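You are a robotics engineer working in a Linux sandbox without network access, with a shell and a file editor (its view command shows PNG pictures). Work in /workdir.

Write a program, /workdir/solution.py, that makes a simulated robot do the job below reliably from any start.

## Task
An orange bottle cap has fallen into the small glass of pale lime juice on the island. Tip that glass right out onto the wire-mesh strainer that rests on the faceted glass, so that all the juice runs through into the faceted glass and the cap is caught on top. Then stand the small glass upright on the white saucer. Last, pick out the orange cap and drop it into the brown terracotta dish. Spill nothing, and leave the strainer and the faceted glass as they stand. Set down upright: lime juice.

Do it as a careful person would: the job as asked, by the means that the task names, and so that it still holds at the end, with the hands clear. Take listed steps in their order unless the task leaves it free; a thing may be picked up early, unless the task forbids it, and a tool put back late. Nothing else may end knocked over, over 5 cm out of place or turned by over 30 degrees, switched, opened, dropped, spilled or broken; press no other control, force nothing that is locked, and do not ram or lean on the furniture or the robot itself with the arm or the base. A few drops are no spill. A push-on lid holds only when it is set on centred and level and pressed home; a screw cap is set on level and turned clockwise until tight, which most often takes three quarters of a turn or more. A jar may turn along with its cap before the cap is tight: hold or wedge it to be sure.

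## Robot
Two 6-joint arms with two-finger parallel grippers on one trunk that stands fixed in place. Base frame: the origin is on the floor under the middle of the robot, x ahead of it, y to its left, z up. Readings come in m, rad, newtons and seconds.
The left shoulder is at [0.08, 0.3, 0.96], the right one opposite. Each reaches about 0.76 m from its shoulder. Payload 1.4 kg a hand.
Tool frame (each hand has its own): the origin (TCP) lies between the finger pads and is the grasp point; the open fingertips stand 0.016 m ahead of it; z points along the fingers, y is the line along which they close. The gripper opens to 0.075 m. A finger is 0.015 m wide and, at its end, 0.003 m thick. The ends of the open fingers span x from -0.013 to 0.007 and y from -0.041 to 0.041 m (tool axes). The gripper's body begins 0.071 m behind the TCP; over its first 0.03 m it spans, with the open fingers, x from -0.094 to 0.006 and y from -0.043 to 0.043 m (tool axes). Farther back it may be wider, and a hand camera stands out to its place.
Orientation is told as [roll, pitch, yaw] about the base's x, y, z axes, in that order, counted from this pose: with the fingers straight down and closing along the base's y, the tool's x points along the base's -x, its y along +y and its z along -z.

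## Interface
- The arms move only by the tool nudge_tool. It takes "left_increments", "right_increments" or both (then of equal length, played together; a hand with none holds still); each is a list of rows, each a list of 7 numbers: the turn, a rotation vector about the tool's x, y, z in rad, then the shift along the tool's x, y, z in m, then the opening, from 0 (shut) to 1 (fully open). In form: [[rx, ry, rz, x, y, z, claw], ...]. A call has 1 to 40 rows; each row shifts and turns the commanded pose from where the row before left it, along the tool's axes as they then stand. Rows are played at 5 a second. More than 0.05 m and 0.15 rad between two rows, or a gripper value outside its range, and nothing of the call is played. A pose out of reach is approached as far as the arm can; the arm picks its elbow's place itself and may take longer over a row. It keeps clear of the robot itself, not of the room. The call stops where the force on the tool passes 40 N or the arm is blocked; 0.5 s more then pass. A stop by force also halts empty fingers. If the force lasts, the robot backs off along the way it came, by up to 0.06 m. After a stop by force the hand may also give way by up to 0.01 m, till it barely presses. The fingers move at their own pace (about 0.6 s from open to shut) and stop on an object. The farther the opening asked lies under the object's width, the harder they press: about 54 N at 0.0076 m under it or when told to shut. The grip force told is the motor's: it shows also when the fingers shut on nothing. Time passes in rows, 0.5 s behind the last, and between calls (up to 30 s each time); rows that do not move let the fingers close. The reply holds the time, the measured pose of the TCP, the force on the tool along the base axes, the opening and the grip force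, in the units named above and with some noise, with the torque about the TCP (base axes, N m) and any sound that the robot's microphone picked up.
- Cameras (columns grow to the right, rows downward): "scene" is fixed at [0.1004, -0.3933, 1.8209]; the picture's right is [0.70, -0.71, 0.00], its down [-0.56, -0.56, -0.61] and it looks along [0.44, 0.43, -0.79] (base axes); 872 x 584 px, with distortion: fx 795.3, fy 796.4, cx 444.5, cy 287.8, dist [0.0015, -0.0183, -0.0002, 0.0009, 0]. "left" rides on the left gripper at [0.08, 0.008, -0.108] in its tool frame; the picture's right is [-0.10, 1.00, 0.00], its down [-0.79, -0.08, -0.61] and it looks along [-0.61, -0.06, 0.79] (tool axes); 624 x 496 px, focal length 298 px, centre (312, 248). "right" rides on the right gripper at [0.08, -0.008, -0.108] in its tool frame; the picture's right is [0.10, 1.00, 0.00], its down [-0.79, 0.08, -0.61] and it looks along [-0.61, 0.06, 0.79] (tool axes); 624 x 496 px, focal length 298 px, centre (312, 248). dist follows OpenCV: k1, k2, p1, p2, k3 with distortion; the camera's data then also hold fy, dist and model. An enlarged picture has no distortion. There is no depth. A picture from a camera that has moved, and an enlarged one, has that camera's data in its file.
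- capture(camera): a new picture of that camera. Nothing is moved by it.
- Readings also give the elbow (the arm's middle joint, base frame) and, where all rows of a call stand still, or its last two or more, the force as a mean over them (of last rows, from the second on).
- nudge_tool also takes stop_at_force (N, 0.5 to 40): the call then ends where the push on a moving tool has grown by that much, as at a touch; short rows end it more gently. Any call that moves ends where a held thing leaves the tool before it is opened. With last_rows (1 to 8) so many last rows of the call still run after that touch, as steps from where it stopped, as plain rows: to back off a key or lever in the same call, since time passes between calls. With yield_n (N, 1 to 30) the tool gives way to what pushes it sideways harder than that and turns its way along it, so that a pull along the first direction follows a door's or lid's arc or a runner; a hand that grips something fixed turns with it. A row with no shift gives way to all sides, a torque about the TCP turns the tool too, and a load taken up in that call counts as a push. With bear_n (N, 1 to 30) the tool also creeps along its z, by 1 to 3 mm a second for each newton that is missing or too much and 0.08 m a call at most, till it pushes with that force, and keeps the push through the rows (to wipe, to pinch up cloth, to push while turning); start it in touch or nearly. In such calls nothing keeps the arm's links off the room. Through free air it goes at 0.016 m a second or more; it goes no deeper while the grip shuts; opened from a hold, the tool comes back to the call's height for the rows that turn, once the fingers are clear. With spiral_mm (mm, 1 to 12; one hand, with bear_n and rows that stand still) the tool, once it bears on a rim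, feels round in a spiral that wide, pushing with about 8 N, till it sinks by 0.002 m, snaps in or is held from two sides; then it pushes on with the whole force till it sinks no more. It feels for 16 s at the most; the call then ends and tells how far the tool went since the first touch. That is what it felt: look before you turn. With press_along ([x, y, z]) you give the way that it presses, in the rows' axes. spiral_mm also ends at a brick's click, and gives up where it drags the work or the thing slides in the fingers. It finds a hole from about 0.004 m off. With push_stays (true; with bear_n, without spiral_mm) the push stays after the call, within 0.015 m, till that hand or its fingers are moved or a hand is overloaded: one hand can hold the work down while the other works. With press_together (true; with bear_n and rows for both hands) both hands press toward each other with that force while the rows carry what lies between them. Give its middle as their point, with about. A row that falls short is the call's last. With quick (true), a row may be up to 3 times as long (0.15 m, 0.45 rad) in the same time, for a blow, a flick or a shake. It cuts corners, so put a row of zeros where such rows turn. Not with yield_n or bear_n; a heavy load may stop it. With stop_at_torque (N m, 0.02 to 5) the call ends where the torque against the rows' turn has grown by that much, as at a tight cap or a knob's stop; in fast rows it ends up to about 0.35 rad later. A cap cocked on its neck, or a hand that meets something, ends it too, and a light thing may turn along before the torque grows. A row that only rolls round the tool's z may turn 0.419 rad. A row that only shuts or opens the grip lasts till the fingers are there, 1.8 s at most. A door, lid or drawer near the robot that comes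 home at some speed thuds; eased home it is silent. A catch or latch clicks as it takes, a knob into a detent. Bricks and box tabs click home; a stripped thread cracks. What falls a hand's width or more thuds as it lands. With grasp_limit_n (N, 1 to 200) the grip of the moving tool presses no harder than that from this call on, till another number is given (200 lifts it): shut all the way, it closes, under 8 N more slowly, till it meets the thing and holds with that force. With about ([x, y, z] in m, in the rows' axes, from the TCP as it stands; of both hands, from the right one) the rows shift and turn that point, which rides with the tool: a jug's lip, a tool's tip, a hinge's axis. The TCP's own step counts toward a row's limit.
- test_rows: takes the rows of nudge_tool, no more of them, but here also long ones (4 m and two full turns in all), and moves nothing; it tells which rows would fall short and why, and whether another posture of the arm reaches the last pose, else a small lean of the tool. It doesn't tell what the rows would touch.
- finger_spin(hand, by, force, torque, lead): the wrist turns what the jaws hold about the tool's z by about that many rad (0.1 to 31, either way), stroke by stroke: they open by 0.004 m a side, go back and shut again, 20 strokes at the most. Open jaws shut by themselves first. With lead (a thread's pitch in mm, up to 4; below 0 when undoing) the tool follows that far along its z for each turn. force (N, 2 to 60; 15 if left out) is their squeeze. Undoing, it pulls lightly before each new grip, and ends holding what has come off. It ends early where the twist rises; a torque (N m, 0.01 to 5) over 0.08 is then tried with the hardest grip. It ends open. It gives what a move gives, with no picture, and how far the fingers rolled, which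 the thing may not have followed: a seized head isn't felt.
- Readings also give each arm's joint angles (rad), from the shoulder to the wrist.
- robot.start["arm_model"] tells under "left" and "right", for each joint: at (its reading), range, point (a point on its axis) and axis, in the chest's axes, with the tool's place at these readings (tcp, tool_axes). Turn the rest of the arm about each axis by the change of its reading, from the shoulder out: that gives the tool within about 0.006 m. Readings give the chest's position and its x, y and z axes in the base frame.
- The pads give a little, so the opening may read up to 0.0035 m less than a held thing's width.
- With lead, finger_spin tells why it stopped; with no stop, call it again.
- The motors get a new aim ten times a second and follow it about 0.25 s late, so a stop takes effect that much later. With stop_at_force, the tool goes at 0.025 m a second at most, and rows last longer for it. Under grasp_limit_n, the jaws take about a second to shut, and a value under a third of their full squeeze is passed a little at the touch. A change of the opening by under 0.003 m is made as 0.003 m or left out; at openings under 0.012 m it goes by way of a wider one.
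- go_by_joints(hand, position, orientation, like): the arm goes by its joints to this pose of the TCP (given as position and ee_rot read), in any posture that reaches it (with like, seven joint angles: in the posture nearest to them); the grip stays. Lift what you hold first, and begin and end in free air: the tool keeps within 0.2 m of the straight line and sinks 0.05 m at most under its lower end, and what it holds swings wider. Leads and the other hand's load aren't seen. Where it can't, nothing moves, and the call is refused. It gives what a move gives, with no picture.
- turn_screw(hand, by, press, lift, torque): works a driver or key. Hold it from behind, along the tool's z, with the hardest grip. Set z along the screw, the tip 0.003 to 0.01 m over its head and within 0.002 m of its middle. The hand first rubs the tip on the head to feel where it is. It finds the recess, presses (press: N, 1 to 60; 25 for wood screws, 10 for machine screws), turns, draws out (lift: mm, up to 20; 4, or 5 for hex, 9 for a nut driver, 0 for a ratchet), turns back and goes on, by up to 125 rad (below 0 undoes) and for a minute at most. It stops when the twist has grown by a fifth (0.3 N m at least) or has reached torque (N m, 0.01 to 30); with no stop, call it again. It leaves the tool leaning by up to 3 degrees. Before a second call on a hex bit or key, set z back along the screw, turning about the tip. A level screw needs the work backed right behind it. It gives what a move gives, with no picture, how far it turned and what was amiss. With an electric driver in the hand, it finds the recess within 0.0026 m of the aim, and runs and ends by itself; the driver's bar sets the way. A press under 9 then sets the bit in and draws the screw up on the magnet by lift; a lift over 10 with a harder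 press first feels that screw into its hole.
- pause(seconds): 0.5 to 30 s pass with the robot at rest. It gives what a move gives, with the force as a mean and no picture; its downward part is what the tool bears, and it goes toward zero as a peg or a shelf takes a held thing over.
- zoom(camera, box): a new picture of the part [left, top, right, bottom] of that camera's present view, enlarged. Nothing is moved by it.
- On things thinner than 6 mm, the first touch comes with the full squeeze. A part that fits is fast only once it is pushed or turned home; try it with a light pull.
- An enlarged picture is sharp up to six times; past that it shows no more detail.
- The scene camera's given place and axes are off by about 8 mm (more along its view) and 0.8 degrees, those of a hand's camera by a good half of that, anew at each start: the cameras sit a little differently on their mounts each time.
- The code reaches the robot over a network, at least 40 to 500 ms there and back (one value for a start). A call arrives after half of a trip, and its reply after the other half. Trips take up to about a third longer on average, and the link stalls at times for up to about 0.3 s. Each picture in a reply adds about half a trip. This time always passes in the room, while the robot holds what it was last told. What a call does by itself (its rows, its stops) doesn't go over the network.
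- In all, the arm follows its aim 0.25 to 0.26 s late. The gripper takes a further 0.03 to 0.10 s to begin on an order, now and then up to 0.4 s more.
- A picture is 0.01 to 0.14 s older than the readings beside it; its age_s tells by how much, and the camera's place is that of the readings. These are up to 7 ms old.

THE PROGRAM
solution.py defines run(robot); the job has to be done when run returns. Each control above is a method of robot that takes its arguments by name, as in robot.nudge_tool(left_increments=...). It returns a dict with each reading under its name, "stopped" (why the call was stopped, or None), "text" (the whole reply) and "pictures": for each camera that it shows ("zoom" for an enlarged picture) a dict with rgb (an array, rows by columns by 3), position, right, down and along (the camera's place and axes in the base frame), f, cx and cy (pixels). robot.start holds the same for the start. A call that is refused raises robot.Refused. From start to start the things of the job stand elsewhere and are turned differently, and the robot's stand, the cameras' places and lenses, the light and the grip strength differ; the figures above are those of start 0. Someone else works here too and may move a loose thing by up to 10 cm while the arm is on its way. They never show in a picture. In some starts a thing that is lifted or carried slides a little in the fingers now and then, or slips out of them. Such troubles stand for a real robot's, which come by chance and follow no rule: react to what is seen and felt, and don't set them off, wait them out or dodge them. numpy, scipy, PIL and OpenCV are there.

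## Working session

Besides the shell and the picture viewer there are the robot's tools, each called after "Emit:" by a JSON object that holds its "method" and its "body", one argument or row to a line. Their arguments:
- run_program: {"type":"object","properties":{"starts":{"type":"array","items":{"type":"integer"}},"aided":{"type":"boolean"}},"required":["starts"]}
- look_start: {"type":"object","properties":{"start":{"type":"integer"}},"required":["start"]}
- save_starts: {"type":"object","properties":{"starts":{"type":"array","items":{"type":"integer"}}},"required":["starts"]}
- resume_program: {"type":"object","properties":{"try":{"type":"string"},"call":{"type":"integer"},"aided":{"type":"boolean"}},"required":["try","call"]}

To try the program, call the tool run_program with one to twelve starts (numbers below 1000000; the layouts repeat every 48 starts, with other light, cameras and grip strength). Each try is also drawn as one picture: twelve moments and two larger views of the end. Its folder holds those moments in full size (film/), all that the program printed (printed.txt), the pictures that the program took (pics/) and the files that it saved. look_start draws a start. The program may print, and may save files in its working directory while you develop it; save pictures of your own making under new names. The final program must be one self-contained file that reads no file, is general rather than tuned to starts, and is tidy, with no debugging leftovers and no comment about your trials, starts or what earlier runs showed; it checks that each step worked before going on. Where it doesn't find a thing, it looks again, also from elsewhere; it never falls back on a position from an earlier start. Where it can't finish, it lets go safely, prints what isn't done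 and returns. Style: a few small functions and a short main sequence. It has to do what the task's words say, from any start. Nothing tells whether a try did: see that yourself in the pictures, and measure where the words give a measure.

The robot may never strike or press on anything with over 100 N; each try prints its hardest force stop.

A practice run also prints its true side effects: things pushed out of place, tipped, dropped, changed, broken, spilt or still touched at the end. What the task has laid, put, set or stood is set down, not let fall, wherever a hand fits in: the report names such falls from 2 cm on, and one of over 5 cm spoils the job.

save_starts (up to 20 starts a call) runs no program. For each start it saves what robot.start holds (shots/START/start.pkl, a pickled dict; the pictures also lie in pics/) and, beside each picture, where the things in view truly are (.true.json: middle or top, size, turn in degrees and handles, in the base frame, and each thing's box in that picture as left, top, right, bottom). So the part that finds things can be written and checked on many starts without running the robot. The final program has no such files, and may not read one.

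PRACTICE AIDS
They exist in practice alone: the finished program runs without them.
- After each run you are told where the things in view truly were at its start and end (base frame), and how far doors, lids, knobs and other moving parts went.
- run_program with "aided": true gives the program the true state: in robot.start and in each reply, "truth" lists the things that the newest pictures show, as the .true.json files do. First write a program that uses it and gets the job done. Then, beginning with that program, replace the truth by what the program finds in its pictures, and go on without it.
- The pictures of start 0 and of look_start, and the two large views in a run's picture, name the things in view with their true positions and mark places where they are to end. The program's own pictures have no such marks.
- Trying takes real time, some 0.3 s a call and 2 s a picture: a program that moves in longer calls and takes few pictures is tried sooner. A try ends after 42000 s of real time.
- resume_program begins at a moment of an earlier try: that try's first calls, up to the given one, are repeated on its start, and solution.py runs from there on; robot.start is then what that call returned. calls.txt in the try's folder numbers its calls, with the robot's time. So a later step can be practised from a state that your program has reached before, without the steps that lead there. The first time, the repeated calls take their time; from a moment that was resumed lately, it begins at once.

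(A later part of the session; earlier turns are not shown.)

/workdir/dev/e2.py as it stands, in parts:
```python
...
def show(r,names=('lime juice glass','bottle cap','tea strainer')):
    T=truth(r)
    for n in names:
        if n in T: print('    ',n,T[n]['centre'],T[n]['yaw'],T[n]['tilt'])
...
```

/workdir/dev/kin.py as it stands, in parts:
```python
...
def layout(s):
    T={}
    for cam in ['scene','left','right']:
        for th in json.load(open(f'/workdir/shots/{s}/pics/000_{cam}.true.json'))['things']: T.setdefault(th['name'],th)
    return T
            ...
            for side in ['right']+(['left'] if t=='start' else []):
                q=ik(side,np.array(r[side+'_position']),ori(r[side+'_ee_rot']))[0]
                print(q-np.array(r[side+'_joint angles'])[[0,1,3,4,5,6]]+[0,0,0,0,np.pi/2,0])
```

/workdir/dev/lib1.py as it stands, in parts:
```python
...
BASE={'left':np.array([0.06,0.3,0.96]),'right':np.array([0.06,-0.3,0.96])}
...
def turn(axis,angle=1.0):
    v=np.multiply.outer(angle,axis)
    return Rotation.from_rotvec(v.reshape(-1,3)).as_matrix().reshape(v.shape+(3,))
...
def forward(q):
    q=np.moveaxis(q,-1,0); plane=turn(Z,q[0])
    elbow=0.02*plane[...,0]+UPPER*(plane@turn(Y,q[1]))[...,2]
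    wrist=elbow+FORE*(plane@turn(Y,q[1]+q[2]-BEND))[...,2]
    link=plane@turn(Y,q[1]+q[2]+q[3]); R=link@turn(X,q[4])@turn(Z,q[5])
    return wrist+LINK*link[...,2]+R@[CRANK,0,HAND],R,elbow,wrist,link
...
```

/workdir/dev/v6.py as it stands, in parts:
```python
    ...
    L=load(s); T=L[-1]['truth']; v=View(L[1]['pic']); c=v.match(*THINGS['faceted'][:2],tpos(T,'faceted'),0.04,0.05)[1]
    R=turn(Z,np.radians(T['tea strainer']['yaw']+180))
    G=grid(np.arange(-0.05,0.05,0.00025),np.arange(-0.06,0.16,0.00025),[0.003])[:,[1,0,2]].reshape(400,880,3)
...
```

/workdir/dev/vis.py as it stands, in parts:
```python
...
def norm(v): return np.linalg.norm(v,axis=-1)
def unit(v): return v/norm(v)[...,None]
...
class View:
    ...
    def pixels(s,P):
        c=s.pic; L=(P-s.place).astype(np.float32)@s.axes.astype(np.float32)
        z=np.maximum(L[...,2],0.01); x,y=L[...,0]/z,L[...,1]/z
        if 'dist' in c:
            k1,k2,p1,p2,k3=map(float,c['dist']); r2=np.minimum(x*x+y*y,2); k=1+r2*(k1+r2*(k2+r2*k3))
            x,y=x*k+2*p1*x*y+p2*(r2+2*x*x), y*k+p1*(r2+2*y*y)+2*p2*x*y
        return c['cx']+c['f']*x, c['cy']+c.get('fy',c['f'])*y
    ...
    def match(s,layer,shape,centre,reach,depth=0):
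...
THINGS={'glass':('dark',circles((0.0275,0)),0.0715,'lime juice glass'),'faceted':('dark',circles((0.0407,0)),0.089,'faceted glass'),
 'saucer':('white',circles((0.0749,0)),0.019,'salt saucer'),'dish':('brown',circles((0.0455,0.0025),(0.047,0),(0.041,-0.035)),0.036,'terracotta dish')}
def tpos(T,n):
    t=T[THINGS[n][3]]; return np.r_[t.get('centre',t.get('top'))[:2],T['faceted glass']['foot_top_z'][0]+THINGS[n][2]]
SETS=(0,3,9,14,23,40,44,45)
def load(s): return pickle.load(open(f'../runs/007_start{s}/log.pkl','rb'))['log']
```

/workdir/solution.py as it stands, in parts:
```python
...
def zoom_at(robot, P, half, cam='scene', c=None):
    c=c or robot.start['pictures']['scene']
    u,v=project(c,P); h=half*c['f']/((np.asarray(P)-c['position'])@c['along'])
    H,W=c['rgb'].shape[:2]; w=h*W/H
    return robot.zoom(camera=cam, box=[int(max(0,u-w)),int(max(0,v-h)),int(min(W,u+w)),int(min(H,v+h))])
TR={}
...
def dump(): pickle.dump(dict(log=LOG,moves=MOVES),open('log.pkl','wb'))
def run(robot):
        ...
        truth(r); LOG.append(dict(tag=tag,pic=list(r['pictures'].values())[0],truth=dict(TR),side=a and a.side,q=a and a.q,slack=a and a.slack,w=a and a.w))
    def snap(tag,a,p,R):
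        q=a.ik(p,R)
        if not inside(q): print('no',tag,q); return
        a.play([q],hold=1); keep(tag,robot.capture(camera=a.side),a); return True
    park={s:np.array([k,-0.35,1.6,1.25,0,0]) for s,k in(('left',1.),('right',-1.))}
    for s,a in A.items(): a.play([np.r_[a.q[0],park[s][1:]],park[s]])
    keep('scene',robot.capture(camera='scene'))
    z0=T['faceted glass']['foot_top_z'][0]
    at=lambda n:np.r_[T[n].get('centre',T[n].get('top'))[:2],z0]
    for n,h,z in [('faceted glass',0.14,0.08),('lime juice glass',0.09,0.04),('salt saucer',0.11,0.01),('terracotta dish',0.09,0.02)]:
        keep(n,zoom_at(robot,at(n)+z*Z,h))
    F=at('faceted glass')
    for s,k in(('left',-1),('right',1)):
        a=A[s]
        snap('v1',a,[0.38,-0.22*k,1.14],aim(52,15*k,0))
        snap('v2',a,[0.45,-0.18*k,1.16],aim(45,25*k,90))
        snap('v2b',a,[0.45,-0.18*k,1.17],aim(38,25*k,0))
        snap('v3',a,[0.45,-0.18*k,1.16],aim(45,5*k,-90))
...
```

```bash
cd /workdir/dev; cat > v9.py <<'E'
from vis import *
from scipy.optimize import least_squares
from multiprocessing import Pool
import sys
SIG=np.r_[np.radians([1,1,1,3,1.5,2.5]),[.005]*3,[.006]*3,[.015]*3,[.012]*3,.012,[1e-5]*13]
TIPS=np.array([[0.006,-0.039,0.015],[0.006,0.039,0.015]])
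def pose(e,x):
    if e['side'] is None: return e['p0']+x[12:15],turn(x[15:18])@e['a0']
    q=e['q']; a=np.sin(q[1]); b=np.sin(q[1]+q[2]-.24); c=np.sin(q[1]+q[2]+q[3])
    p,R=forward(q+x[:6]+x[19:25]*e['slack']+[0,x[25]*(a+.6*b+.25*c),x[26]*(b+.4*c),x[27]*c,0,0])[:2]
    B=turn(np.r_[x[28:30],0]); p=B@p; R=B@R
    return p+BASE[e['side']]+R@(e['p0']+x[6:9]),R@turn(x[9:12])@e['a0']
def one(a):
    s,side=a; cv2.setNumThreads(1)
    L=load(s); T=L[-1]['truth']; x=np.zeros(40); names=list(THINGS)
    for e in L:
        v=e['v']=View(e['pic']); e['p0'],e['a0']=v.place,v.axes
        if e['side']:
            p,R=forward(e['q'])[:2]; e['p0']=(v.place-p-BASE[e['side']])@R; e['a0']=R.T@v.axes
    at=lambda x,k: np.r_[x[32+2*k:34+2*k],0.92+x[18]+THINGS[names[k]][2]]
    O0=[]
    for k,i in enumerate((2,1,3,4)):
        v=L[i]['v']; sc,c=v.match(*THINGS[names[k]][:2],tpos(T,names[k]),0.05,0.05); O0.append((L[i],k,(c-v.place)@v.axes,sc)); x[32+2*k:34+2*k]=c[:2]
    E=[e for e in L if e['side']==side]
    im=np.max([e['pic']['rgb'][...,1] for e in E],0); tips=[]
    for t in TIPS:
        l=(t-E[0]['p0'])@E[0]['a0']; u,w=(l[:2]/l[2]*297.8+[312,248]).astype(int)
        r,c=np.nonzero(im[w-35:w+35,u-45:u+45]<130); top=r<=r.min()+1
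        tips.append(unit(np.array([c[top].mean()+u-45-312,r.min()+w-35-248,297.8])))
    def res(x,sig):
        out=[x[:32]/sig]; ps={}
        for e,k,m,sc in O:
            if id(e) not in ps: ps[id(e)]=pose(e,x)
            p,A=ps[id(e)]; l=(at(x,k)-p)@A*[1,1,1+x[30+(e['side'] is None)]]
            out.append(np.r_[(unit(l)-unit(m))[:2]*norm(m)/0.0005,(norm(l)/norm(m)-1)/0.01])
        for t,m in zip(TIPS,tips): out.append((unit((t-E[0]['p0']-x[6:9])@turn(x[9:12])@E[0]['a0']*[1,1,1+x[30]])-m)[:2]/0.002)
        return np.concatenate(out)
    for it in range(3):
        O=list(O0)
        for e in E:
            v=e['v']; v.place,v.axes=pose(e,x)
            for k,n in enumerate(names):
                P=at(x,k); u,w=v.pixels(P); d=norm(P-v.place)
                if not(20<u<604 and 20<w<330) or (v.place-P)[2]/d<0.3: continue
                sc,c=v.match(*THINGS[n][:2],P,*((0.025+0.08*d,0.04) if it==0 else (0.008,0.015)))
                if sc>0.33+0.04*it: O.append((e,k,(c-v.place)@v.axes,sc))
        f=least_squares(res,x,loss='soft_l1' if it==0 else 'cauchy',f_scale=2,x_scale=np.r_[SIG,[.01]*8],args=(SIG,),ftol=1e-4); x=f.x
    R=[(f.cost,x)]
    for sl in SL[1:]:
        sig=SIG.copy(); sig[sl]=0.01
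        f=least_squares(res,x,loss='cauchy',f_scale=2,x_scale=np.r_[sig,[.01]*8],args=(sig,),ftol=1e-4); R.append((f.cost,f.x))
    return R
SL=[slice(0,12),slice(19,25),slice(25,28),slice(28,30),slice(30,32),slice(19,32)]
if __name__=='__main__':
    with Pool(2) as p: R=p.map(one,[(s,'right') for s in SETS])
    for i,sl in enumerate(SL):
        A=np.array([r[i][1][sl] for r in R])*1000
        print(np.array([r[i][0] for r in R]).round(),A.mean(0).round(1),A.std(0).round(1))
E
time python v9.py
```

```text
[36. 35. 32. 17. 33. 33. 16. 26.] [  1.6   9.9  -9.4   1.3   7.7 -11.3   1.7   0.2  -1.3  -0.5  -3.6  -0.2] [10.7  3.7  5.5 44.4 21.2 39.3  5.4  3.   7.1  3.7  3.7  3.3]
[17. 28. 21. 11. 24. 20. 11. 18.] [-2.1  2.4 -0.3 -0.1  0.  -2.2] [0.5 1.5 0.4 0.9 0.8 2.5]
[25. 33. 28. 13. 25. 25. 11. 18.] [10.3  3.1  4.6] [3.6 2.4 7.3]
[34. 33. 32. 17. 21. 30. 16. 21.] [-3.7 -9.1] [3.6 7. ]
[36. 35. 28. 16. 32. 32. 15. 26.] [ 6.2 -0.3] [2.9 1.4]
[10. 24. 14.  7. 11. 11.  7. 12.] [-2.2  0.4 -0.6 -0.2 -0.1 -1.4  6.7  3.7  6.4 -0.3 -6.6  1.6 -0.1] [0.4 0.9 0.4 1.  0.7 1.1 1.3 2.1 4.6 5.1 3.5 3.5 1.6]
real	0m40.680s
user	1m20.015s
sys	0m0.574s
```

```bash
mkdir -p /workdir/src; cd /workdir/src; cat > a_geom.py <<'E'
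"""Strain the lime juice, stand its glass on the saucer and put the bottle cap in the dish."""
from collections import namedtuple

import cv2
import numpy as np
from scipy.optimize import least_squares
from scipy.spatial.transform import Rotation


class Trouble(Exception):
    """A step did not go as planned."""


# ------------------------------------------------------------------ geometry

X, Y, Z = np.eye(3)
DEG = np.pi / 180


def norm(v):
    return np.linalg.norm(v, axis=-1)


def unit(v):
    return v / norm(v)[..., None]


def span(reach, step):
    count = round(reach / step)
    return np.arange(-count, count + 1) * step


def grid(*values):
    return np.stack(np.meshgrid(*values, indexing="ij"), -1).reshape(-1, len(values))


def turn(axis, angle=1.0):
    vector = np.multiply.outer(angle, axis)
    return Rotation.from_rotvec(vector.reshape(-1, 3)).as_matrix().reshape(vector.shape + (3,))


def aim(pitch, yaw=0.0):
    """Tool axes with the fingers pointing `pitch` below level and closing sideways."""
    return turn(Z, yaw) @ turn(Y, np.pi / 2 + pitch)


def bearing(v):
    return np.arctan2(v[..., 1], v[..., 0])


def placed(points, position, axes):
    return position[..., None, :] + points @ axes.swapaxes(-1, -2)


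def circles(*rings, count=180):
    """Points on level circles, each given as (radius, height)."""
    around = turn(Z, np.arange(count) * 2 * np.pi / count)
    return np.concatenate([around @ [radius, 0, height] for radius, height in rings])


E
cat > b_arm.py <<'E'
# ------------------------------------------------------------------ the arms

BASES = {"left": np.array([0.06, 0.3, 0.96]), "right": np.array([0.06, -0.3, 0.96])}
SHOULDER, UPPER, FORE, BEND, LINK, HAND, CRANK = 0.02, 0.264, 0.2522, 0.2402, 0.0738, 0.1667, 0.044
LOWEST = np.array([-1.4, -1.3, 0.5, -1.4, -1.35, -2.0])
HIGHEST = np.array([1.4, 1.9, 2.92, 1.4, 1.35, 2.0])
FRICTION = np.array([0.005, 0.007, 0.005, 0.006, 0.006, 0.006])
BACKLASH = np.array([0.002, 0, 0, 0, 0.001, 0.002])
SAG = np.array([0, 0.008, 0.004, 0.005, 0, 0])
OPEN = 0.075
# A finger from its tip to its root, in tool axes: z, the x of its sloping edge, its thickness.
FINGER = [(0.015, -0.006, 0.003), (0.007, -0.012, 0.004), (0.0, -0.018, 0.006),
          (-0.012, -0.03, 0.009), (-0.024, -0.042, 0.013), (-0.035, -0.053, 0.018),
          (-0.05, -0.094, 0.025), (-0.068, -0.094, 0.026)]

# What the readings get wrong, and how large each part tends to be.
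Errors = namedtuple("Errors", "joints stand hand_shift hand_turn scene_shift scene_turn")
USUAL_ERRORS = Errors(np.array([0.7, 1, 1, 3, 1.5, 2.5]) * DEG, np.array([0.005, 0.005, 0.001]),
                      np.full(3, 0.005), np.full(3, 0.006), np.full(3, 0.015), np.full(3, 0.012))


def forward(q):
    """TCP, tool axes, elbow, wrist and wrist axes for joint angles, from the arm's base."""
    q = np.moveaxis(q, -1, 0)
    plane = turn(Z, q[0])
    elbow = SHOULDER * plane[..., 0] + UPPER * (plane @ turn(Y, q[1]))[..., 2]
    wrist = elbow + FORE * (plane @ turn(Y, q[1] + q[2] - BEND))[..., 2]
    link = plane @ turn(Y, q[1] + q[2] + q[3])
    axes = link @ turn(X, q[4]) @ turn(Z, q[5])
    return wrist + LINK * link[..., 2] + axes @ [CRANK, 0, HAND], axes, elbow, wrist, link


def inverse(position, axes):
    knuckle = position - axes @ [CRANK, 0, HAND]
    swing = bearing(knuckle)
    local = turn(Z, -swing) @ axes
    slope = np.arctan2(-local[..., 2, 2], local[..., 0, 2]) + np.pi / 2
    rest = turn(Y, -slope) @ local
    out = norm(knuckle[..., :2]) - SHOULDER - LINK * np.sin(slope)
    up = knuckle[..., 2] - LINK * np.cos(slope)
    fold = np.arccos(np.clip((out**2 + up**2 - UPPER**2 - FORE**2) / (2 * UPPER * FORE), -1, 1))
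    lean = np.arctan2(out, up) - np.arctan2(FORE * np.sin(fold), UPPER + FORE * np.cos(fold))
    return np.stack([swing, lean, fold + BEND, slope - lean - fold - BEND,
                     np.arctan2(-rest[..., 1, 2], rest[..., 2, 2]),
                     np.arctan2(-rest[..., 0, 1], rest[..., 0, 0])], -1)


def tool_pose(q, base, errors):
    position, axes = forward(q)[:2]
    stand = turn(errors.stand)
    return base + position @ stand.T, stand @ axes


def hand_balls(width):
    """The fingers, palm, wrist and camera as balls (x, y, z, radius) in tool axes."""
    fingers = [(x, side * (width / 2 + thick), z, 0) for z, edge, thick in FINGER
               for x in np.linspace(edge, 0.006, int(-edge / 0.014) + 2) for side in (-1, 1)]
    palm = grid(np.linspace(-0.09, 0.002, 5), span(0.04, 0.02), [-0.076], [0.012])
    wrist = grid([-CRANK], [0], [-0.11, -0.14, -0.17], [0.033])
    stalk = grid(np.linspace(0, 0.065, 5), [0], [-0.12], [0.008])
    return np.vstack([fingers, palm, wrist, stalk, (-0.084, 0, -0.1, 0.012), (0.087, 0, -0.118, 0.02)])


class Arm:
    """One arm, steered by its true joint angles: the readings plus the calibrated errors."""

    def __init__(self, robot, side):
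        self.robot, self.side, self.base = robot, side, BASES[side]
        self.errors = Errors(*(0 * part for part in USUAL_ERRORS))
        self.rest = np.array([np.sign(self.base[1]), -0.35, 1.6, 1.25, 0, 0])
        self.heading = np.zeros(6)  # the way each joint was last driven, from -1 to 1
        self.slack = np.zeros(6)    # where each motor stands in its backlash, from -1 to 1
        self.opening = OPEN
        self.read(robot.start)

    def read(self, reply):
        axes = Rotation.from_euler("xyz", reply[self.side + "_ee_rot"]).as_matrix() * [-1, 1, -1]
        self.motors = inverse(reply[self.side + "_position"] - self.base, axes)
        self.width = reply[self.side + "_width"]

    @property
    def q(self):
        slopes = np.cumsum(self.motors) - self.motors[0]
        return self.motors + self.errors.joints + SAG * np.sin(slopes) - BACKLASH * self.slack

    def pose(self, q=None):
        return tool_pose(self.q if q is None else q, self.base, self.errors)

    def solve(self, position, axes):
        stand = turn(self.errors.stand)
        return inverse((position - self.base) @ stand, stand.T @ axes)

    def leeway(self, q):
        """How far the joints are from their limits; below zero a pose is out of reach."""
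        motors = q - self.errors.joints
        return np.minimum(motors - LOWEST, HIGHEST - motors).min(-1)

    def play(self, waypoints, speed=1.0):
        """Move the joints evenly through the waypoints, driving them past their friction."""
        path = [self.q]
        for q in waypoints:
            position, axes = forward(np.linspace(path[-1], q, 21))[:2]
            turns = Rotation.from_matrix(axes[:-1].swapaxes(1, 2) @ axes[1:]).magnitude()
            rows = 20 / speed * max(norm(np.diff(position, axis=0)).max() / 0.03, turns.max() / 0.1)
            path += list(np.linspace(path[-1], q, int(rows) + 2)[1:])
        path = np.array(path) + self.motors - self.q
        headings = [self.heading]
        for step in np.diff(path, axis=0):
            headings.append(np.clip(headings[-1] + step / 0.001, -1, 1))
        self.heading = headings[-1]
        position, axes = forward(path + FRICTION * headings)[:2]
        turns = Rotation.from_matrix(axes[:-1].swapaxes(1, 2) @ axes[1:]).as_rotvec()
        self.send(np.c_[turns, np.einsum("nij,ni->nj", axes[:-1], np.diff(position, axis=0))])
        for step in np.diff([*path[:-1], self.motors], axis=0):
            self.slack = np.clip(self.slack + step / BACKLASH.max(), -1, 1)

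    def send(self, rows, **options):
        rows = np.c_[rows, np.full(len(rows), self.opening / OPEN)].tolist()
        for first in range(0, len(rows), 40):
            reply = self.robot.nudge_tool(**{self.side + "_increments": rows[first:first + 40]}, **options)
            self.read(reply)
            if reply["stopped"]:
                raise Trouble(reply["stopped"])

    def miss(self, q):
        return norm(self.pose(q)[0] - self.pose()[0])

    def settle(self, q, within=0.0015, tries=5):
        for _ in range(tries):
            if self.miss(q) > within:
                self.play([q], 0.4)

    def grip(self, opening, force=200):
        self.opening = opening
        self.send(np.zeros((3, 6)), grasp_limit_n=force)


E
cat > c_view.py <<'E'
# ------------------------------------------------------------------ pictures

# Each thing: its radius and height, the layer of a picture in which it stands out, and the
# points whose outline is looked for, counted from the middle of its top.
Thing = namedtuple("Thing", "radius height layer shape")
THINGS = {
    "strainer": Thing(0.045, 0.089, "dark", circles((0.0407, 0))),
    "glass": Thing(0.03, 0.0715, "dark", circles((0.0275, 0))),
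    "saucer": Thing(0.075, 0.019, "white", circles((0.0749, 0))),
    "dish": Thing(0.047, 0.036, "brown", circles((0.0455, 0.0025), (0.047, 0), (0.041, -0.035))),
}
FINGERTIPS = np.array([[0.006, -0.039, 0.015], [0.006, 0.039, 0.015]])
HANDLE = np.array([(x, side * (0.0046 + 0.025 * x), 0.003)
                   for x in np.linspace(0.056, 0.136, 14) for side in (-1, 1)])


class View:
    """A picture and the calibrated pose of its camera."""

    def __init__(self, arm, camera, box=None):
        reply = arm.robot.zoom(camera=camera, box=box) if box else arm.robot.capture(camera=camera)
        self.arm, self.camera = arm, camera
        self.data = reply["pictures"]["zoom" if box else camera]
        red, green, blue = np.moveaxis(self.data["rgb"].astype(np.float32), -1, 0)
        self.size = np.array(red.shape[::-1])
        self.layers = {"dark": -green / 25, "light": green / 25, "white": (blue - 0.85 * red) / 12,
                       "brown": (red - 1.3 * green) / 20, "beige": (2 * red - 1.5 * blue) / 50,
                       "orange": np.minimum(red - green, green - blue) / 20}
        self.mount = np.array(self.data["position"])
        self.mount_axes = np.column_stack([self.data[key] for key in ("right", "down", "along")])
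        if camera != "scene":
            arm.read(reply)
            position, axes = forward(arm.motors)[:2]
            self.mount, self.mount_axes = (self.mount - arm.base - position) @ axes, axes.T @ self.mount_axes
        self.joints = arm.q - arm.errors.joints
        self.correct(arm.errors)

    def correct(self, errors):
        if self.camera == "scene":
            self.place = self.mount + errors.scene_shift
            self.axes = turn(errors.scene_turn) @ self.mount_axes
        else:
            self.tool = position, axes = tool_pose(self.joints + errors.joints, self.arm.base, errors)
            self.place = position + axes @ (self.mount + errors.hand_shift)
            self.axes = axes @ turn(errors.hand_turn) @ self.mount_axes

    def local(self, points):
        return (points - self.place) @ self.axes

    def pixels(self, points):
        local, data = self.local(points).astype(np.float32), self.data
        x, y = np.moveaxis(local[..., :2] / np.maximum(local[..., 2:], 0.01), -1, 0)
        if "dist" in data:
            k1, k2, p1, p2, k3 = map(float, data["dist"])
            r2 = np.minimum(x * x + y * y, 2)
            k = 1 + r2 * (k1 + r2 * (k2 + r2 * k3)) + 2 * (p1 * y + p2 * x)
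            x, y = x * k + p2 * r2, y * k + p1 * r2
        column, row = data["cx"] + data["f"] * x, data["cy"] + data.get("fy", data["f"]) * y
        return np.stack([column, row], -1).astype(np.float32)

    def ray(self, column, row):
        return unit(self.axes @ [column - self.data["cx"], row - self.data["cy"], self.data["f"]])

    def shows(self, point):
        pixel = self.pixels(point)
        return (pixel > 0).all() and (pixel < self.size).all() and unit(self.place - point)[2] > 0.2

    def zoom(self, point, radius):
        """A new, enlarged picture of the surroundings of a point."""
        share = np.clip(2 * radius * self.data["f"] / self.local(point)[2] / self.size[1], 1 / 6, 1)
        corner = np.clip(self.pixels(point) - share * self.size / 2, 0, (1 - share) * self.size)
        return View(self.arm, self.camera, [int(v) for v in (*corner, *(corner + share * self.size))])

    def contrast(self, layer, points, normals, step):
        """From 0 to 1, how clearly a thin line or an edge runs through each set of points."""
        scale = self.data["f"] / norm(points.reshape(-1, 3)[::7].mean(0) - self.place)
        image = cv2.GaussianBlur(self.layers[layer], (0, 0), max(0.6 * step * scale, 0.0005 * scale, 0.5))
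        gap = max(0.002 + step / 2, 1.5 / scale) * normals

        def at(offset):
            return cv2.remap(image, self.pixels(points + offset), None, cv2.INTER_LINEAR, borderValue=np.nan)

        line = layer in ("dark", "light")
        rise = np.fmax(at(0) - np.maximum(at(-gap), at(gap)) if line else at(-gap / 2) - at(gap / 2), 0)
        return (rise / (1 + rise)).mean(-1)

    def match(self, thing, centre, reach, depth=0.0):
        """The score and place of a thing's best outline near a centre: within `reach` at the
        same height or, given a `depth`, across the line of sight and that far along it."""
        ray = unit(centre - self.place)
        side = unit(np.cross(ray, Z))
        frame = np.array([side, np.cross(ray, side), ray])
        normals = circles((1, 0), count=48) @ frame
        outline = thing.shape[(thing.shape @ normals.T).argmax(0)]
        stretch = norm(centre - self.place) / thing.radius
        for step in (0.002, 0.0007, 0.0002):
            shifts = grid(span(reach, step), span(reach, step), span(depth, step * stretch))
            centres = centre + (shifts @ frame if depth else shifts)
            scores = self.contrast(thing.layer, centres[:, None] + outline, normals, step)
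            centre, reach = centres[scores.argmax()], 1.5 * step
            depth = min(depth, reach * stretch)
        return scores.max(), centre

    def handle(self, rim):
        """The score and bearing of the strainer's handle, given the rim that it rests on."""
        angles = span(np.pi, 0.5 * DEG)
        turns = turn(Z, angles)
        scores = np.max([sum(self.contrast(layer, placed(HANDLE + aside * Y, rim, turns), turns[:, None, :, 1], 0.001)
                             for layer in ("dark", "light")) for aside in span(0.004, 0.002)], 0)
        return scores.max(), angles[scores.argmax()]


E
cat > d_work.py <<'E'
# ------------------------------------------------------------------ the workplace

MARGIN = 0.025
GLASS_BALLS = np.c_[circles((0.028, 0.072), (0.029, 0.05), (0.03, 0.025), (0.024, 0), count=12), np.zeros(48)]

# A hold on the glass: the fingers' pitch and their height over its foot.
Hold = namedtuple("Hold", "pitch height")


def beyond(out, up):
    """The distance from a solid, given the distances beyond its side and above its top."""
    return np.where((out > 0) & (up > 0), np.hypot(out, up), np.maximum(out, up))


def glass_in_hand(hold):
    """The foot and the axes of the held glass, in tool axes."""
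    axes = aim(hold.pitch).T
    return -hold.height * axes[:, 2], axes


class Job:
    """What is known about the island and the things on it, as the working arm measures them."""

    def __init__(self, robot):
        self.arms = {side: Arm(robot, side) for side in BASES}
        self.arm = self.arms["right"]
        self.table = 0.92
        self.edge = 0.0, X  # the island's top lies where point @ edge[1] > edge[0]
        self.spots = {}     # where each thing stands, with z = 0
        self.handle = 0.0
        self.hold = None

    def foot(self, name):
        return self.spots[name] + self.table * Z

    def top(self, name):
        return self.foot(name) + THINGS[name].height * Z

    def distance(self, points, ignore=()):
        """From each point to the island or the nearest thing on it."""
        up = points[..., 2] - self.table
        gaps = [beyond(self.edge[0] - points @ self.edge[1], up)]
        for name in self.spots.keys() - set(ignore):
            out = norm(points[..., :2] - self.spots[name][:2]) - THINGS[name].radius
            gaps.append(beyond(out, up - THINGS[name].height - 0.004))
        if "strainer" in self.spots and "handle" not in ignore:
            along, offset = turn(Z, self.handle)[:, 0], points - self.top("strainer")
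            gaps.append(norm(offset - np.clip(offset @ along, 0.05, 0.136)[..., None] * along) - 0.009)
        return np.min(gaps, 0)

    def room(self, q, hold=None, ignore=(), width=OPEN):
        """The least distance of the hand, the wrist and the held glass from their surroundings."""
        balls = hand_balls(0.058 if hold else width)
        if hold:
            balls = np.vstack([balls, np.c_[placed(GLASS_BALLS[:, :3], *glass_in_hand(hold)), GLASS_BALLS[:, 3]]])
        hand = self.distance(placed(balls[:, :3], *self.arm.pose(q)), ignore) - balls[:, 3]
        wrist, link = forward(q)[3:]
        motors = placed(grid([0, -0.035, -0.07], [0], [0, LINK]), self.arm.base + wrist, link)
        return np.minimum(hand.min(-1), self.distance(motors).min(-1) - 0.04)


def detours(arm, q):
    """Postures raised, drawn back, stepped aside and pitched from a given one."""
    position, axes = arm.pose(q)
    plane = turn(Z, q[0])
    changes = grid([0, -0.04, -0.12], [0, -0.06, 0.06], [0, 0.04, 0.08, 0.14], [0, -0.3, 0.3])
    found = arm.solve(position + changes[:, :3] @ plane.T, turn(plane[:, 1], changes[:, 3]) @ axes)
    return np.vstack([q, found[arm.leeway(found) > 0]])


def travel(job, goal):
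    """Move to a posture along a short way that is clear and keeps a held glass upright."""
    arm, start = job.arm, job.arm.q
    ends = [(q, job.room(q, job.hold)) for q in (start, goal)]

    def length(a, b):
        return norm((a - b) * [0.5, 0.4, 0.3, 0.2, 0.15, 0.08])

    def clear(a, b):
        path = np.linspace(a, b, 20)
        need = np.min([np.minimum(room - 0.002 + 0.1 * length(path, q), MARGIN) for q, room in ends], 0)
        good = job.room(path, job.hold) > need
        if job.hold:
            good &= arm.pose(path)[1][..., 2, :] @ glass_in_hand(job.hold)[1][:, 2] > np.cos(32 * DEG)
        return good.all(0)

    outs, ins = detours(arm, start), detours(arm, goal)
    outs, ins = outs[clear(start, outs)], ins[clear(goal, ins)]
    outs, ins = np.repeat(outs, len(ins), 0), np.tile(ins, (len(outs), 1))
    order = np.argsort(length(start, outs) + length(outs, ins) + length(ins, goal))
    for batch in np.array_split(order, len(order) // 60 + 1):
        for best in batch[clear(outs[batch], ins[batch])]:
            arm.play([outs[best], ins[best]], 0.6 if job.hold else 1.0)
            return arm.settle(goal, 0.003, 3)
    raise Trouble("there is no clear way for the arm")


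def viewpoint(job, points, avoid=()):
    """A posture from which the hand's camera looks down on the points, unlike those to avoid."""
    arm = job.arm
    q = np.random.default_rng(len(avoid)).uniform([-1.1, -0.4, 0.6, 0, -1, -1.9], [1.1, 1.1, 2, 1.3, 1, 1.9], (30000, 6))
    position, axes = arm.pose(q)
    lens = position + axes @ [0.08, 0, -0.108]
    sight = np.array(points)[:, None] - lens
    right, down, along = np.moveaxis(np.einsum("knj,nji->kni", sight, axes @ turn(Y, -37.6 * DEG) @ turn(Z, 90 * DEG)), -1, 0)
    framed = (abs(right) + 0.07 < 0.9 * along) & (0.07 - down < 0.8 * along) & (down + 0.04 < -0.1 * along)
    worth = (framed * np.clip(-unit(sight)[..., 2] - 0.3, 0, 0.6) / np.maximum(norm(sight), 0.25)).sum(0)
    for other in avoid:
        worth *= np.minimum(norm((q - other) * [1, 2, 1, 1, 1, 0.5]) / 2.5, 1) ** 2
    safe = ((np.minimum(position, lens)[:, 2] > job.table + 0.16) & (arm.leeway(q) > 0.03)
            & (abs(position[:, :2] - [0.47, 0]) < [0.17, 0.42]).all(1) & (lens[:, 0] > 0.25))
    return next(q[i] for i in np.argsort(-(worth + 1) * safe) if job.room(q[i]) > 1.5 * MARGIN)


E
cat > e_look.py <<'E'
# ------------------------------------------------------------------ finding things

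def record(job, view, name, seen):
    """Note where a thing stands, from the place of its top in a view."""
    ray = seen - view.place
    job.spots[name] = (seen + ray * (job.table + THINGS[name].height - seen[2]) / ray[2]) * [1, 1, 0]


def search(job, view, name):
    """Look for a thing in all of a view. Gives the close-up that confirms it and its place there."""
    thing = THINGS[name]
    tiles = [tile for tile in grid(span(0.25, 0.1) + 0.58, span(0.6, 0.1) - 0.05, [job.table + thing.height])
             if min(norm(tile - base) for base in BASES.values()) < 0.8 and view.local(tile)[2] > 0.1]
    found = [view.match(thing, view.match(thing, tile, 0.052)[1], 0.004, 0.04) for tile in tiles]
    for score, place in sorted(found, key=lambda match: -match[0])[:3]:
        if score > 0.2 and view.shows(place):
            close = view.zoom(place, 0.15 if name == "strainer" else 0.1)
            score, place = close.match(thing, place, 0.006, 0.04)
            if name == "strainer":
                wires, bearing_seen = close.handle(place)
                if min(score, wires + 0.1) < 0.36:
                    continue
                job.handle = bearing_seen
            if score >= 0.36:
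                record(job, close, name, place)
                return close, place
    return None


def still_there(job, name, camera="scene"):
    view = View(job.arm, camera)
    if not view.shows(job.top(name)):
        return False
    if camera == "scene":
        view = view.zoom(job.top(name), 0.1)
    score, place = view.match(THINGS[name], job.top(name), 0.002, 0.004)
    return score > 0.25


def locate(job, name):
    """Find a thing with the scene camera or else, from several sides, with the hand's camera."""
    if search(job, View(job.arm, "scene"), name):
        return
    looked = []
    for point in [*([job.top(name)] * 2 if name in job.spots else []), *grid([0.48, 0.66], [-0.35, -0.1, 0.15], [job.table])]:
        looked.append(viewpoint(job, [point], looked[-1:]))
        travel(job, looked[-1])
        if any(search(job, View(job.arm, camera), name) for camera in (job.arm.side, "scene")):
            return
    raise Trouble(f"the {name} is nowhere to be seen")


def fingertip_rays(views):
    """Towards the open fingertips, in camera axes: they alone are dark in every picture."""
    view = views[0]
    brightest = np.max([each.data["rgb"][..., 1] for each in views], 0)
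    rays = []
    for column, row in view.pixels(placed(FINGERTIPS, *view.tool)).astype(int) - [50, 40]:
        window = brightest[row:row + 80, column:column + 100]
        patches = cv2.connectedComponents(cv2.threshold(window, 0, 1, cv2.THRESH_BINARY_INV | cv2.THRESH_OTSU)[1])[1]
        rows, columns = np.nonzero(patches == np.bincount(patches[patches > 0]).argmax())
        rays.append(view.ray(column + columns[rows <= rows.min() + 1].mean(), row + rows.min()) @ view.axes)
    return np.array(rays)


def adjust(job, sightings, hand_view, tips=None):
    """Fit the errors, the island's height and the things' places to (view, name, seen) sightings."""
    names, views = list(job.spots), {hand_view, *(view for view, _, _ in sightings)}
    usual = np.concatenate(USUAL_ERRORS)

    def misfit(x):
        *errors, rest = np.split(x, np.cumsum([len(part) for part in USUAL_ERRORS]))
        job.arm.errors, job.table = Errors(*errors), rest[0]
        job.spots = {name: np.r_[xy, 0] for name, xy in zip(names, rest[1:].reshape(-1, 2))}
        for view in views:
            view.correct(job.arm.errors)
        parts = [x[:len(usual)] / usual, [(job.table - 0.92) / 0.015]]
        for view, name, seen in sightings:
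            expected = view.local(job.top(name))
            parts += [(unit(expected) * norm(seen) - seen) / 0.0005, [(norm(expected) / norm(seen) - 1) / 0.01]]
        if tips is not None:
            parts += list((unit(hand_view.local(placed(FINGERTIPS, *hand_view.tool))) - tips) / 0.002)
        return np.concatenate(parts)

    guess = np.concatenate([*job.arm.errors, [job.table], *(job.spots[name][:2] for name in names)])
    return misfit(least_squares(misfit, guess, loss="soft_l1", f_scale=1.5, x_scale=0.01, ftol=1e-4).x)


def find_edge(job, views):
    """The island's near edge. From in front of the island, its outline is the slab's lower side."""
    offset, angle = grid(np.arange(0.1, 0.65, 0.003), span(50 * DEG, 0.7 * DEG)).T
    axes = turn(Z, angle)
    nearest = np.min([axes[..., 0] @ spot for spot in job.spots.values()], 0) - offset
    offset, axes = (part[(nearest > 0.02) & (nearest < 0.22)] for part in (offset, axes))
    line = placed(grid([0], span(0.45, 0.02), [job.table]), offset[:, None] * axes[..., 0], axes)
    scores = sum(view.contrast("beige", line - SLAB * Z * (axes[..., 0] @ view.place < offset)[:, None, None],
                               -axes[:, None, :, 0], 0.005) for view in views)
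    job.edge = offset[scores.argmax()], axes[scores.argmax(), :, 0]


def calibrate(job):
    """Find the things, and measure the arm's and the cameras' errors against them."""
    scene = View(job.arm, "scene")
    job.spots, fixed = {}, []
    for name in THINGS:
        found = search(job, scene, name)
        if found:
            fixed.append((found[0], name, found[0].local(found[1])))
    for name in THINGS.keys() - job.spots.keys():
        locate(job, name)

    def sight(view, reach):
        matches = {name: view.match(THINGS[name], job.top(name), reach, reach + 0.005)
                   for name in job.spots if view.shows(job.top(name))}
        return [(view, name, view.local(place)) for name, (score, place) in matches.items() if score > 0.38]

    postures, views, sightings = [], [], []
    for reach in (0.05, 0.04, 0.03, 0.02, 0.02, 0.02):
        postures.append(viewpoint(job, [job.top(name) for name in job.spots], postures))
        travel(job, postures[-1])
        views.append(View(job.arm, job.arm.side))
        sightings += sight(views[-1], reach)
        adjust(job, fixed + sightings, views[0])
    tips = fingertip_rays(views)
    adjust(job, fixed + sightings, views[0], tips)
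    for view in views:
        view.correct(job.arm.errors)
    sightings = [each for view in views for each in sight(view, 0.006)]
    misfit = adjust(job, fixed + sightings, views[0], tips)
    if len(sightings) < 8 or np.percentile(abs(misfit), 80) > 3:
        raise Trouble("the cameras do not agree on where things stand")
    scene.correct(job.arm.errors)
    find_edge(job, [scene, *views])


E
sed -i 's/^MARGIN = 0.025/MARGIN = 0.025\nSLAB = 0.035/' d_work.py
cat > f_glass.py <<'E'
# ------------------------------------------------------------------ the glass

HOLDS = [Hold(pitch * DEG, height) for pitch, height in
         [(10, 0.033), (15, 0.033), (5, 0.033), (20, 0.033), (40, 0.033), (35, 0.036), (45, 0.036),
          (31, 0.045), (28, 0.052), (25, 0.058), (23, 0.062)]]
RING_HEIGHT = 0.093
GLASS_FORCE = 200


def ring(job):
    """The middle of the strainer's ring."""
    return job.foot("strainer") + turn(Z, job.handle) @ [0.0015, 0, RING_HEIGHT]


def way_in(job, foot, hold):
    """Postures from a stand-off to a hold on a glass at `foot`, and last the lifted one."""
    arm = job.arm
    steep, high = max(hold.pitch, min(hold.pitch + 25 * DEG, 35 * DEG) * (hold.height < 0.04)), max(hold.height, 0.048)
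    back, up, pitch = np.transpose([(0.065, high + 0.04, steep), (0.03, high + 0.015, steep), (0, high, steep),
                                    (0, (high + hold.height) / 2, (steep + hold.pitch) / 2),
                                    (0, hold.height, hold.pitch), (0, hold.height + 0.02, hold.pitch)])
    aside = span(50 * DEG, 5 * DEG)
    yaw = bearing(foot - arm.base) + aside
    q = arm.solve(placed(np.c_[-back, 0 * up, up], foot, turn(Z, yaw)), aim(pitch, yaw[:, None]))
    room = job.room(q, ignore=["glass"]).min(1)
    good = (arm.leeway(q).min(1) > 0) & (room > 0.008)
    return q[np.argmax(good + np.minimum(room, 0.02) - 0.01 * abs(aside))] if good.any() else None


def take_glass(job, suits):
    """Pick up the glass in the first hold that suits what comes next. False if none does."""
    arm = job.arm
    for hold in HOLDS:
        way = way_in(job, job.foot("glass"), hold)
        if way is not None and suits(hold) is not None:
            break
    else:
        return False
    travel(job, way[0])
    if not (still_there(job, "glass") or still_there(job, "glass", arm.side)):
        raise Trouble("the glass is not where it was")
    for q in way[1:-1]:
        arm.play([q], 0.5)
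    arm.settle(way[-2])
    arm.grip(0, GLASS_FORCE)
    if abs(arm.width - 0.056) > 0.006:
        raise Trouble("the fingers missed the glass")
    job.hold, job.last_spot = hold, job.spots.pop("glass")
    arm.play([way[-1]], 0.2)
    arm.settle(way[-1], 0.003, 2)
    return True


def set_down(job, foot):
    """Stand the held glass on a point and draw the hand back."""
    arm = job.arm
    way = way_in(job, foot - 0.002 * Z, job.hold)
    travel(job, way[-1])
    arm.play([way[-2]], 0.15)
    arm.settle(way[-2], tries=2)
    arm.grip(OPEN)
    job.hold, job.spots["glass"] = None, foot * [1, 1, 0]
    arm.play(way[-3::-1], 0.5)


def free_place(job, near, hold):
    """A place for the glass close to the island's edge, where the hand can hold it level."""
    offset, inward = job.edge
    along = np.cross(Z, inward)
    for shift in sorted(span(0.3, 0.02), key=abs):
        foot = (offset + 0.085) * inward + (near @ along + shift) * along + job.table * Z
        if job.distance(foot + 0.08 * Z, ["glass"]) > 0.07 and all(
                way_in(job, foot, each) is not None for each in (hold, HOLDS[0], HOLDS[5])):
            return foot
    return None


def plan_pour(job, hold):
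    """Postures that tip the glass about its lip, held low over the strainer, and last a raised one."""
    arm = job.arm
    toward, lip_side = grid(span(np.pi, 6 * DEG), span(120 * DEG, 6 * DEG)).T[..., None]
    lip = turn(Z, lip_side) @ [0.027, 0, 0.072]
    for most, lift in [(130, 0.018), (130, 0.024), (120, 0.018), (120, 0.024), (114, 0.024), (120, 0.032), (114, 0.038)]:
        tilts = np.r_[20, 40, np.linspace(55, most, 9), most]
        heights = lift + np.interp(tilts, [20, 40, 55, 75, 90], [0.075, 0.045, 0.027, 0.01, 0])
        heights[-1] += 0.02
        lips = placed(np.outer(heights, Z) - 0.009 * X, ring(job), turn(Z, toward[:, 0]))
        glass = turn(Z, toward) @ turn(Y, tilts * DEG) @ turn(Z, -lip_side)
        q = arm.solve(lips + (glass @ (hold.height * Z - lip)[..., None])[..., 0], glass @ aim(hold.pitch))
        q = q[arm.leeway(q).min(1) > 0]
        if len(q):
            room = job.room(q, hold, ["glass"]).min(1)
            hand_room = job.room(q, ignore=["glass"], width=0.058).min(1)
            if room.max() > 0.01:
                worth = np.minimum(hand_room, 0.03) + 0.03 * np.minimum(arm.leeway(q).min(1), 0.3)
                return q[np.argmax((room > 0.01) + worth)]
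    return None


def strain_juice(job):
    arm = job.arm
    if not take_glass(job, lambda hold: plan_pour(job, hold)):
        raise Trouble("no hold to pour with")
    pour = plan_pour(job, job.hold)
    travel(job, pour[0])
    arm.play(pour[1:2], 0.5)
    still_there(job, "strainer")
    for q in pour[2:-1]:
        arm.play([q], 0.25)
    arm.robot.pause(seconds=3)
    arm.play(pour[-1:], 0.2)
    arm.play(pour[-3::-1], 0.6)


def stand_on_saucer(job):
    floor = job.foot("saucer") + 0.006 * Z
    if way_in(job, floor, job.hold) is None:
        set_down(job, free_place(job, job.last_spot, job.hold))
        if not take_glass(job, lambda hold: way_in(job, floor, hold)):
            raise Trouble("the saucer is out of reach")
    set_down(job, floor)


E
cat > z_main.py <<'E'
def run(robot):
    job = Job(robot)
    for arm in job.arms.values():
        arm.play([np.r_[arm.q[0], arm.rest[1:]], arm.rest])
    calibrate(job)
    strain_juice(job)
    stand_on_saucer(job)
    seen=[]
    for i in range(2):
        seen.append(viewpoint(job,[job.top('strainer')],seen)); travel(job,seen[-1]); View(job.arm,'right').zoom(job.top('strainer'),0.06)
    travel(job, job.arm.rest)
    View(job.arm,'scene').zoom(job.top('strainer'),0.06)
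E
cat > dbg.py <<'E'


# ======== dev only
import pickle, traceback, time, sys
np.set_printoptions(precision=1, suppress=True, linewidth=200)
LOG=[]; TR={}; JOB=[]; OUT=open('dbg.txt','w'); NCALL=[0,0.0]
def P(*a): print('[%d %.0fs]'%tuple(NCALL),*a,file=OUT,flush=True)
class Proxy:
    def __init__(s,r): s._r=r; TR.update({x['name']:x for x in r.start.get('truth') or []})
    def __getattr__(s,n):
        f=getattr(s._r,n)
        if n in('start','Refused'): return f
        def g(**k):
            r=f(**k); NCALL[0]+=1; NCALL[1]=r['t']; T={x['name']:x for x in r.get('truth') or []}; TR.update(T)
            j=JOB[0]; st=[fr.name for fr in traceback.extract_stack() if fr.name not in('w','g','run','<module>','send','__init__')][-4:]
            extra=[l for l in r['text'].split('\n') if not l.startswith(('left','right','chest','t:'))]
            if n=='nudge_tool' and (r['stopped'] or extra): P('REPLY',r['stopped'],extra,st)
            LOG.append(dict(n=NCALL[0],call=n,kw=k,t=r['t'],truth=T,stack=st,reply={a:b for a,b in r.items() if a not in('truth','text')},
              state=pickle.dumps(({a:b for a,b in vars(j).items() if a not in('arm','arms','scene')},j.arm.side,{s_:{a:b for a,b in vars(m).items() if a not in('robot','scene')} for s_,m in j.arms.items()}))))
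            return r
        return g
_init=Job.__init__
def init(s,r): JOB.append(s); _init(s,r)
Job.__init__=init
def wrap(name,show=lambda r,*a,**k:r):
    f=globals()[name]
    def w(*a,**k):
        t=time.process_time()
        try: r=f(*a,**k)
        except Trouble as e: P(name,'TROUBLE',e); raise
        P(name,[x for x in a if isinstance(x,str)],show(r,*a,**k),'%.1fs'%(time.process_time()-t)); return r
    globals()[name]=w
for n_,s_ in dict(still_there=None,take_glass=lambda r,j,*a,**k:(r,j.hold),set_down=None,locate=None,strain_juice=None,stand_on_saucer=None,
  search=lambda r,*a:bool(r),adjust=lambda r,j,s,*a:(len(s),abs(r).max().round(1),r.std().round(2)),
  calibrate=lambda r,j:(np.concatenate(j.arm.errors)*1000,round(j.table,4),'edge',round(j.spots['glass']@j.edge[1]-j.edge[0],3),round(bearing(j.edge[1])/DEG),'hdl',round(j.handle/DEG)),
  plan_pour=lambda r,j,h:r if r is None else (r[-2],'tilt',round(np.arccos(j.arm.pose(r[-2])[1][2]@glass_in_hand(h)[1][:,2])/DEG),'room',j.room(r,h,['glass'])*1000)).items():
    if n_ in globals(): wrap(n_,*([s_] if s_ else []))
_run=run
def run(robot):
    try: _run(Proxy(robot))
    except Exception: P(traceback.format_exc()); print(traceback.format_exc()[-500:])
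    pickle.dump(LOG,open('log.pkl','wb'))
E
cat > build.sh <<'E'
cd /workdir/src; cat [a-z]_*.py > ../dev/sol.py
if [ "$1" = clean ]; then cp ../dev/sol.py ../solution.py; else cat ../dev/sol.py dbg.py $1 > ../solution.py; fi
E
sh build.sh; cd ../dev; cat > t1.py <<'E'
from sol import *
from kin import layout
import pickle,time,sys
from multiprocessing import Pool
np.set_printoptions(precision=2, suppress=True, linewidth=200)
class Fake:
    def __init__(s,n): s.start=pickle.load(open(f'../shots/{n}/start.pkl','rb'))
    def pause(s,**k): pass
def play(s,w,speed=1): s.motors=s.motors+w[-1]-s.q
Arm.play=play
def grip(s,o,f=0): s.width=o or 0.057
Arm.grip=grip
import sol; sol.still_there=lambda *a:True
def setup(n):
    L=layout(n); j=Job(Fake(n)); j.table=L['faceted glass']['foot_top_z'][0]
    for a,b in dict(glass='lime juice glass',strainer='faceted glass',saucer='salt saucer',dish='terracotta dish').items(): j.spots[a]=np.r_[L[b].get('centre',L[b].get('top'))[:2],0]
    j.handle=(L.get('tea strainer',{'yaw':140})['yaw']+180)*DEG
    ax=[t['axis'] for t in L.values() if t.get('moves')=='slides' and 'island' in t['name']]
    inward=unit(np.array(ax[0]))*np.sign(ax[0][0]) if ax else X
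    if n==44: inward=turn(Z,-38*DEG)[:,0]
    j.edge=j.spots['glass']@inward-0.09,inward; j.arm.motors=j.arm.rest.copy(); return j
def one(n):
    j=setup(n); t=time.time(); o='%2d'%n
    try:
        strain_juice(j); h=j.hold; r=plan_pour(j,h); p,R=j.arm.pose(r[-2])
        o+=' hold %d tilt %d z %d'%(h.pitch/DEG+.5,np.arccos(R[2]@glass_in_hand(h)[1][:,2])/DEG+.5,1000*(p[2]-j.table))
        sd=sol.set_down; H=[]
        sol.set_down=lambda j,f:(H.append(round(j.hold.pitch/DEG)),sd(j,f)); stand_on_saucer(j); sol.set_down=sd; o+=' %s'%H
    except Exception as e: o+=' '+repr(e)
    return o+' %.0fs'%(time.time()-t)
if __name__=='__main__':
    with Pool(2) as p: R=p.map(one,range(48))
    for i in range(16): print(*[R[i+16*k].ljust(44) for k in range(3)])
E
OMP_NUM_THREADS=1 python t1.py
```

```text
 0 hold 10 tilt 130 z 156 [10, 31] 1s        16 hold 10 tilt 130 z 156 [10, 31] 1s        32 hold 10 tilt 130 z 156 [10, 31] 1s       
 1 hold 10 tilt 130 z 156 [10, 31] 1s        17 hold 10 tilt 130 z 156 [10, 31] 1s        33 hold 10 tilt 130 z 156 [10, 31] 1s       
 2 hold 10 tilt 120 z 159 [10, 31] 1s        18 hold 10 tilt 130 z 156 [10, 31] 1s        34 hold 10 tilt 130 z 156 [10, 31] 1s       
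 3 hold 10 tilt 130 z 156 [10, 31] 1s        19 hold 10 tilt 130 z 162 [10, 31] 1s        35 hold 10 tilt 130 z 156 [10, 31] 1s       
 4 hold 10 tilt 130 z 156 [10, 31] 1s        20 hold 10 tilt 130 z 156 [10, 31] 1s        36 hold 10 tilt 130 z 156 [10, 31] 1s       
 5 hold 10 tilt 130 z 156 [10, 31] 1s        21 hold 10 tilt 130 z 156 [10, 31] 1s        37 hold 10 tilt 130 z 156 [10, 31] 1s       
 6 hold 10 tilt 130 z 156 [10, 31] 1s        22 hold 10 tilt 130 z 156 [10, 31] 1s        38 hold 10 tilt 120 z 159 [10, 31] 1s       
 7 hold 10 tilt 130 z 156 [10, 31] 1s        23 hold 10 tilt 130 z 156 [10, 31] 1s        39 hold 10 tilt 120 z 159 [10, 31] 2s       
 8 hold 10 tilt 130 z 156 [10, 31] 1s        24 hold 10 tilt 114 z 171 [10, 31] 2s        40 hold 10 tilt 130 z 162 [10, 31] 1s       
 9 hold 10 tilt 130 z 156 [10, 31] 1s        25 hold 10 tilt 130 z 156 [10, 31] 1s        41 hold 10 tilt 130 z 156 [10, 31] 1s       
10 hold 10 tilt 130 z 156 [10, 28] 1s        26 Trouble('no hold to pour with') 1s        42 hold 10 tilt 130 z 156 [10, 31] 1s       
11 hold 10 tilt 130 z 156 [10, 31] 1s        27 hold 10 tilt 130 z 156 [10, 31] 1s        43 hold 10 tilt 120 z 167 [10, 31] 2s       
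12 hold 10 tilt 130 z 162 [10, 31] 1s        28 hold 10 tilt 114 z 157 [10, 31] 2s        44 hold 10 tilt 130 z 156 [10, 31] 1s       
13 hold 10 tilt 130 z 156 [10, 31] 1s        29 hold 10 tilt 130 z 162 [10, 31] 1s        45 hold 10 tilt 130 z 156 [10, 31] 1s       
14 hold 10 tilt 130 z 156 [10, 31] 1s        30 hold 10 tilt 130 z 156 [10, 31] 1s        46 hold 10 tilt 130 z 156 Trouble('the saucer is out of reach') 1s
15 hold 28 tilt 114 z 163 [28] 2s            31 hold 10 tilt 130 z 156 [10, 31] 1s        47 hold 10 tilt 130 z 156 [10, 31] 1s       
```

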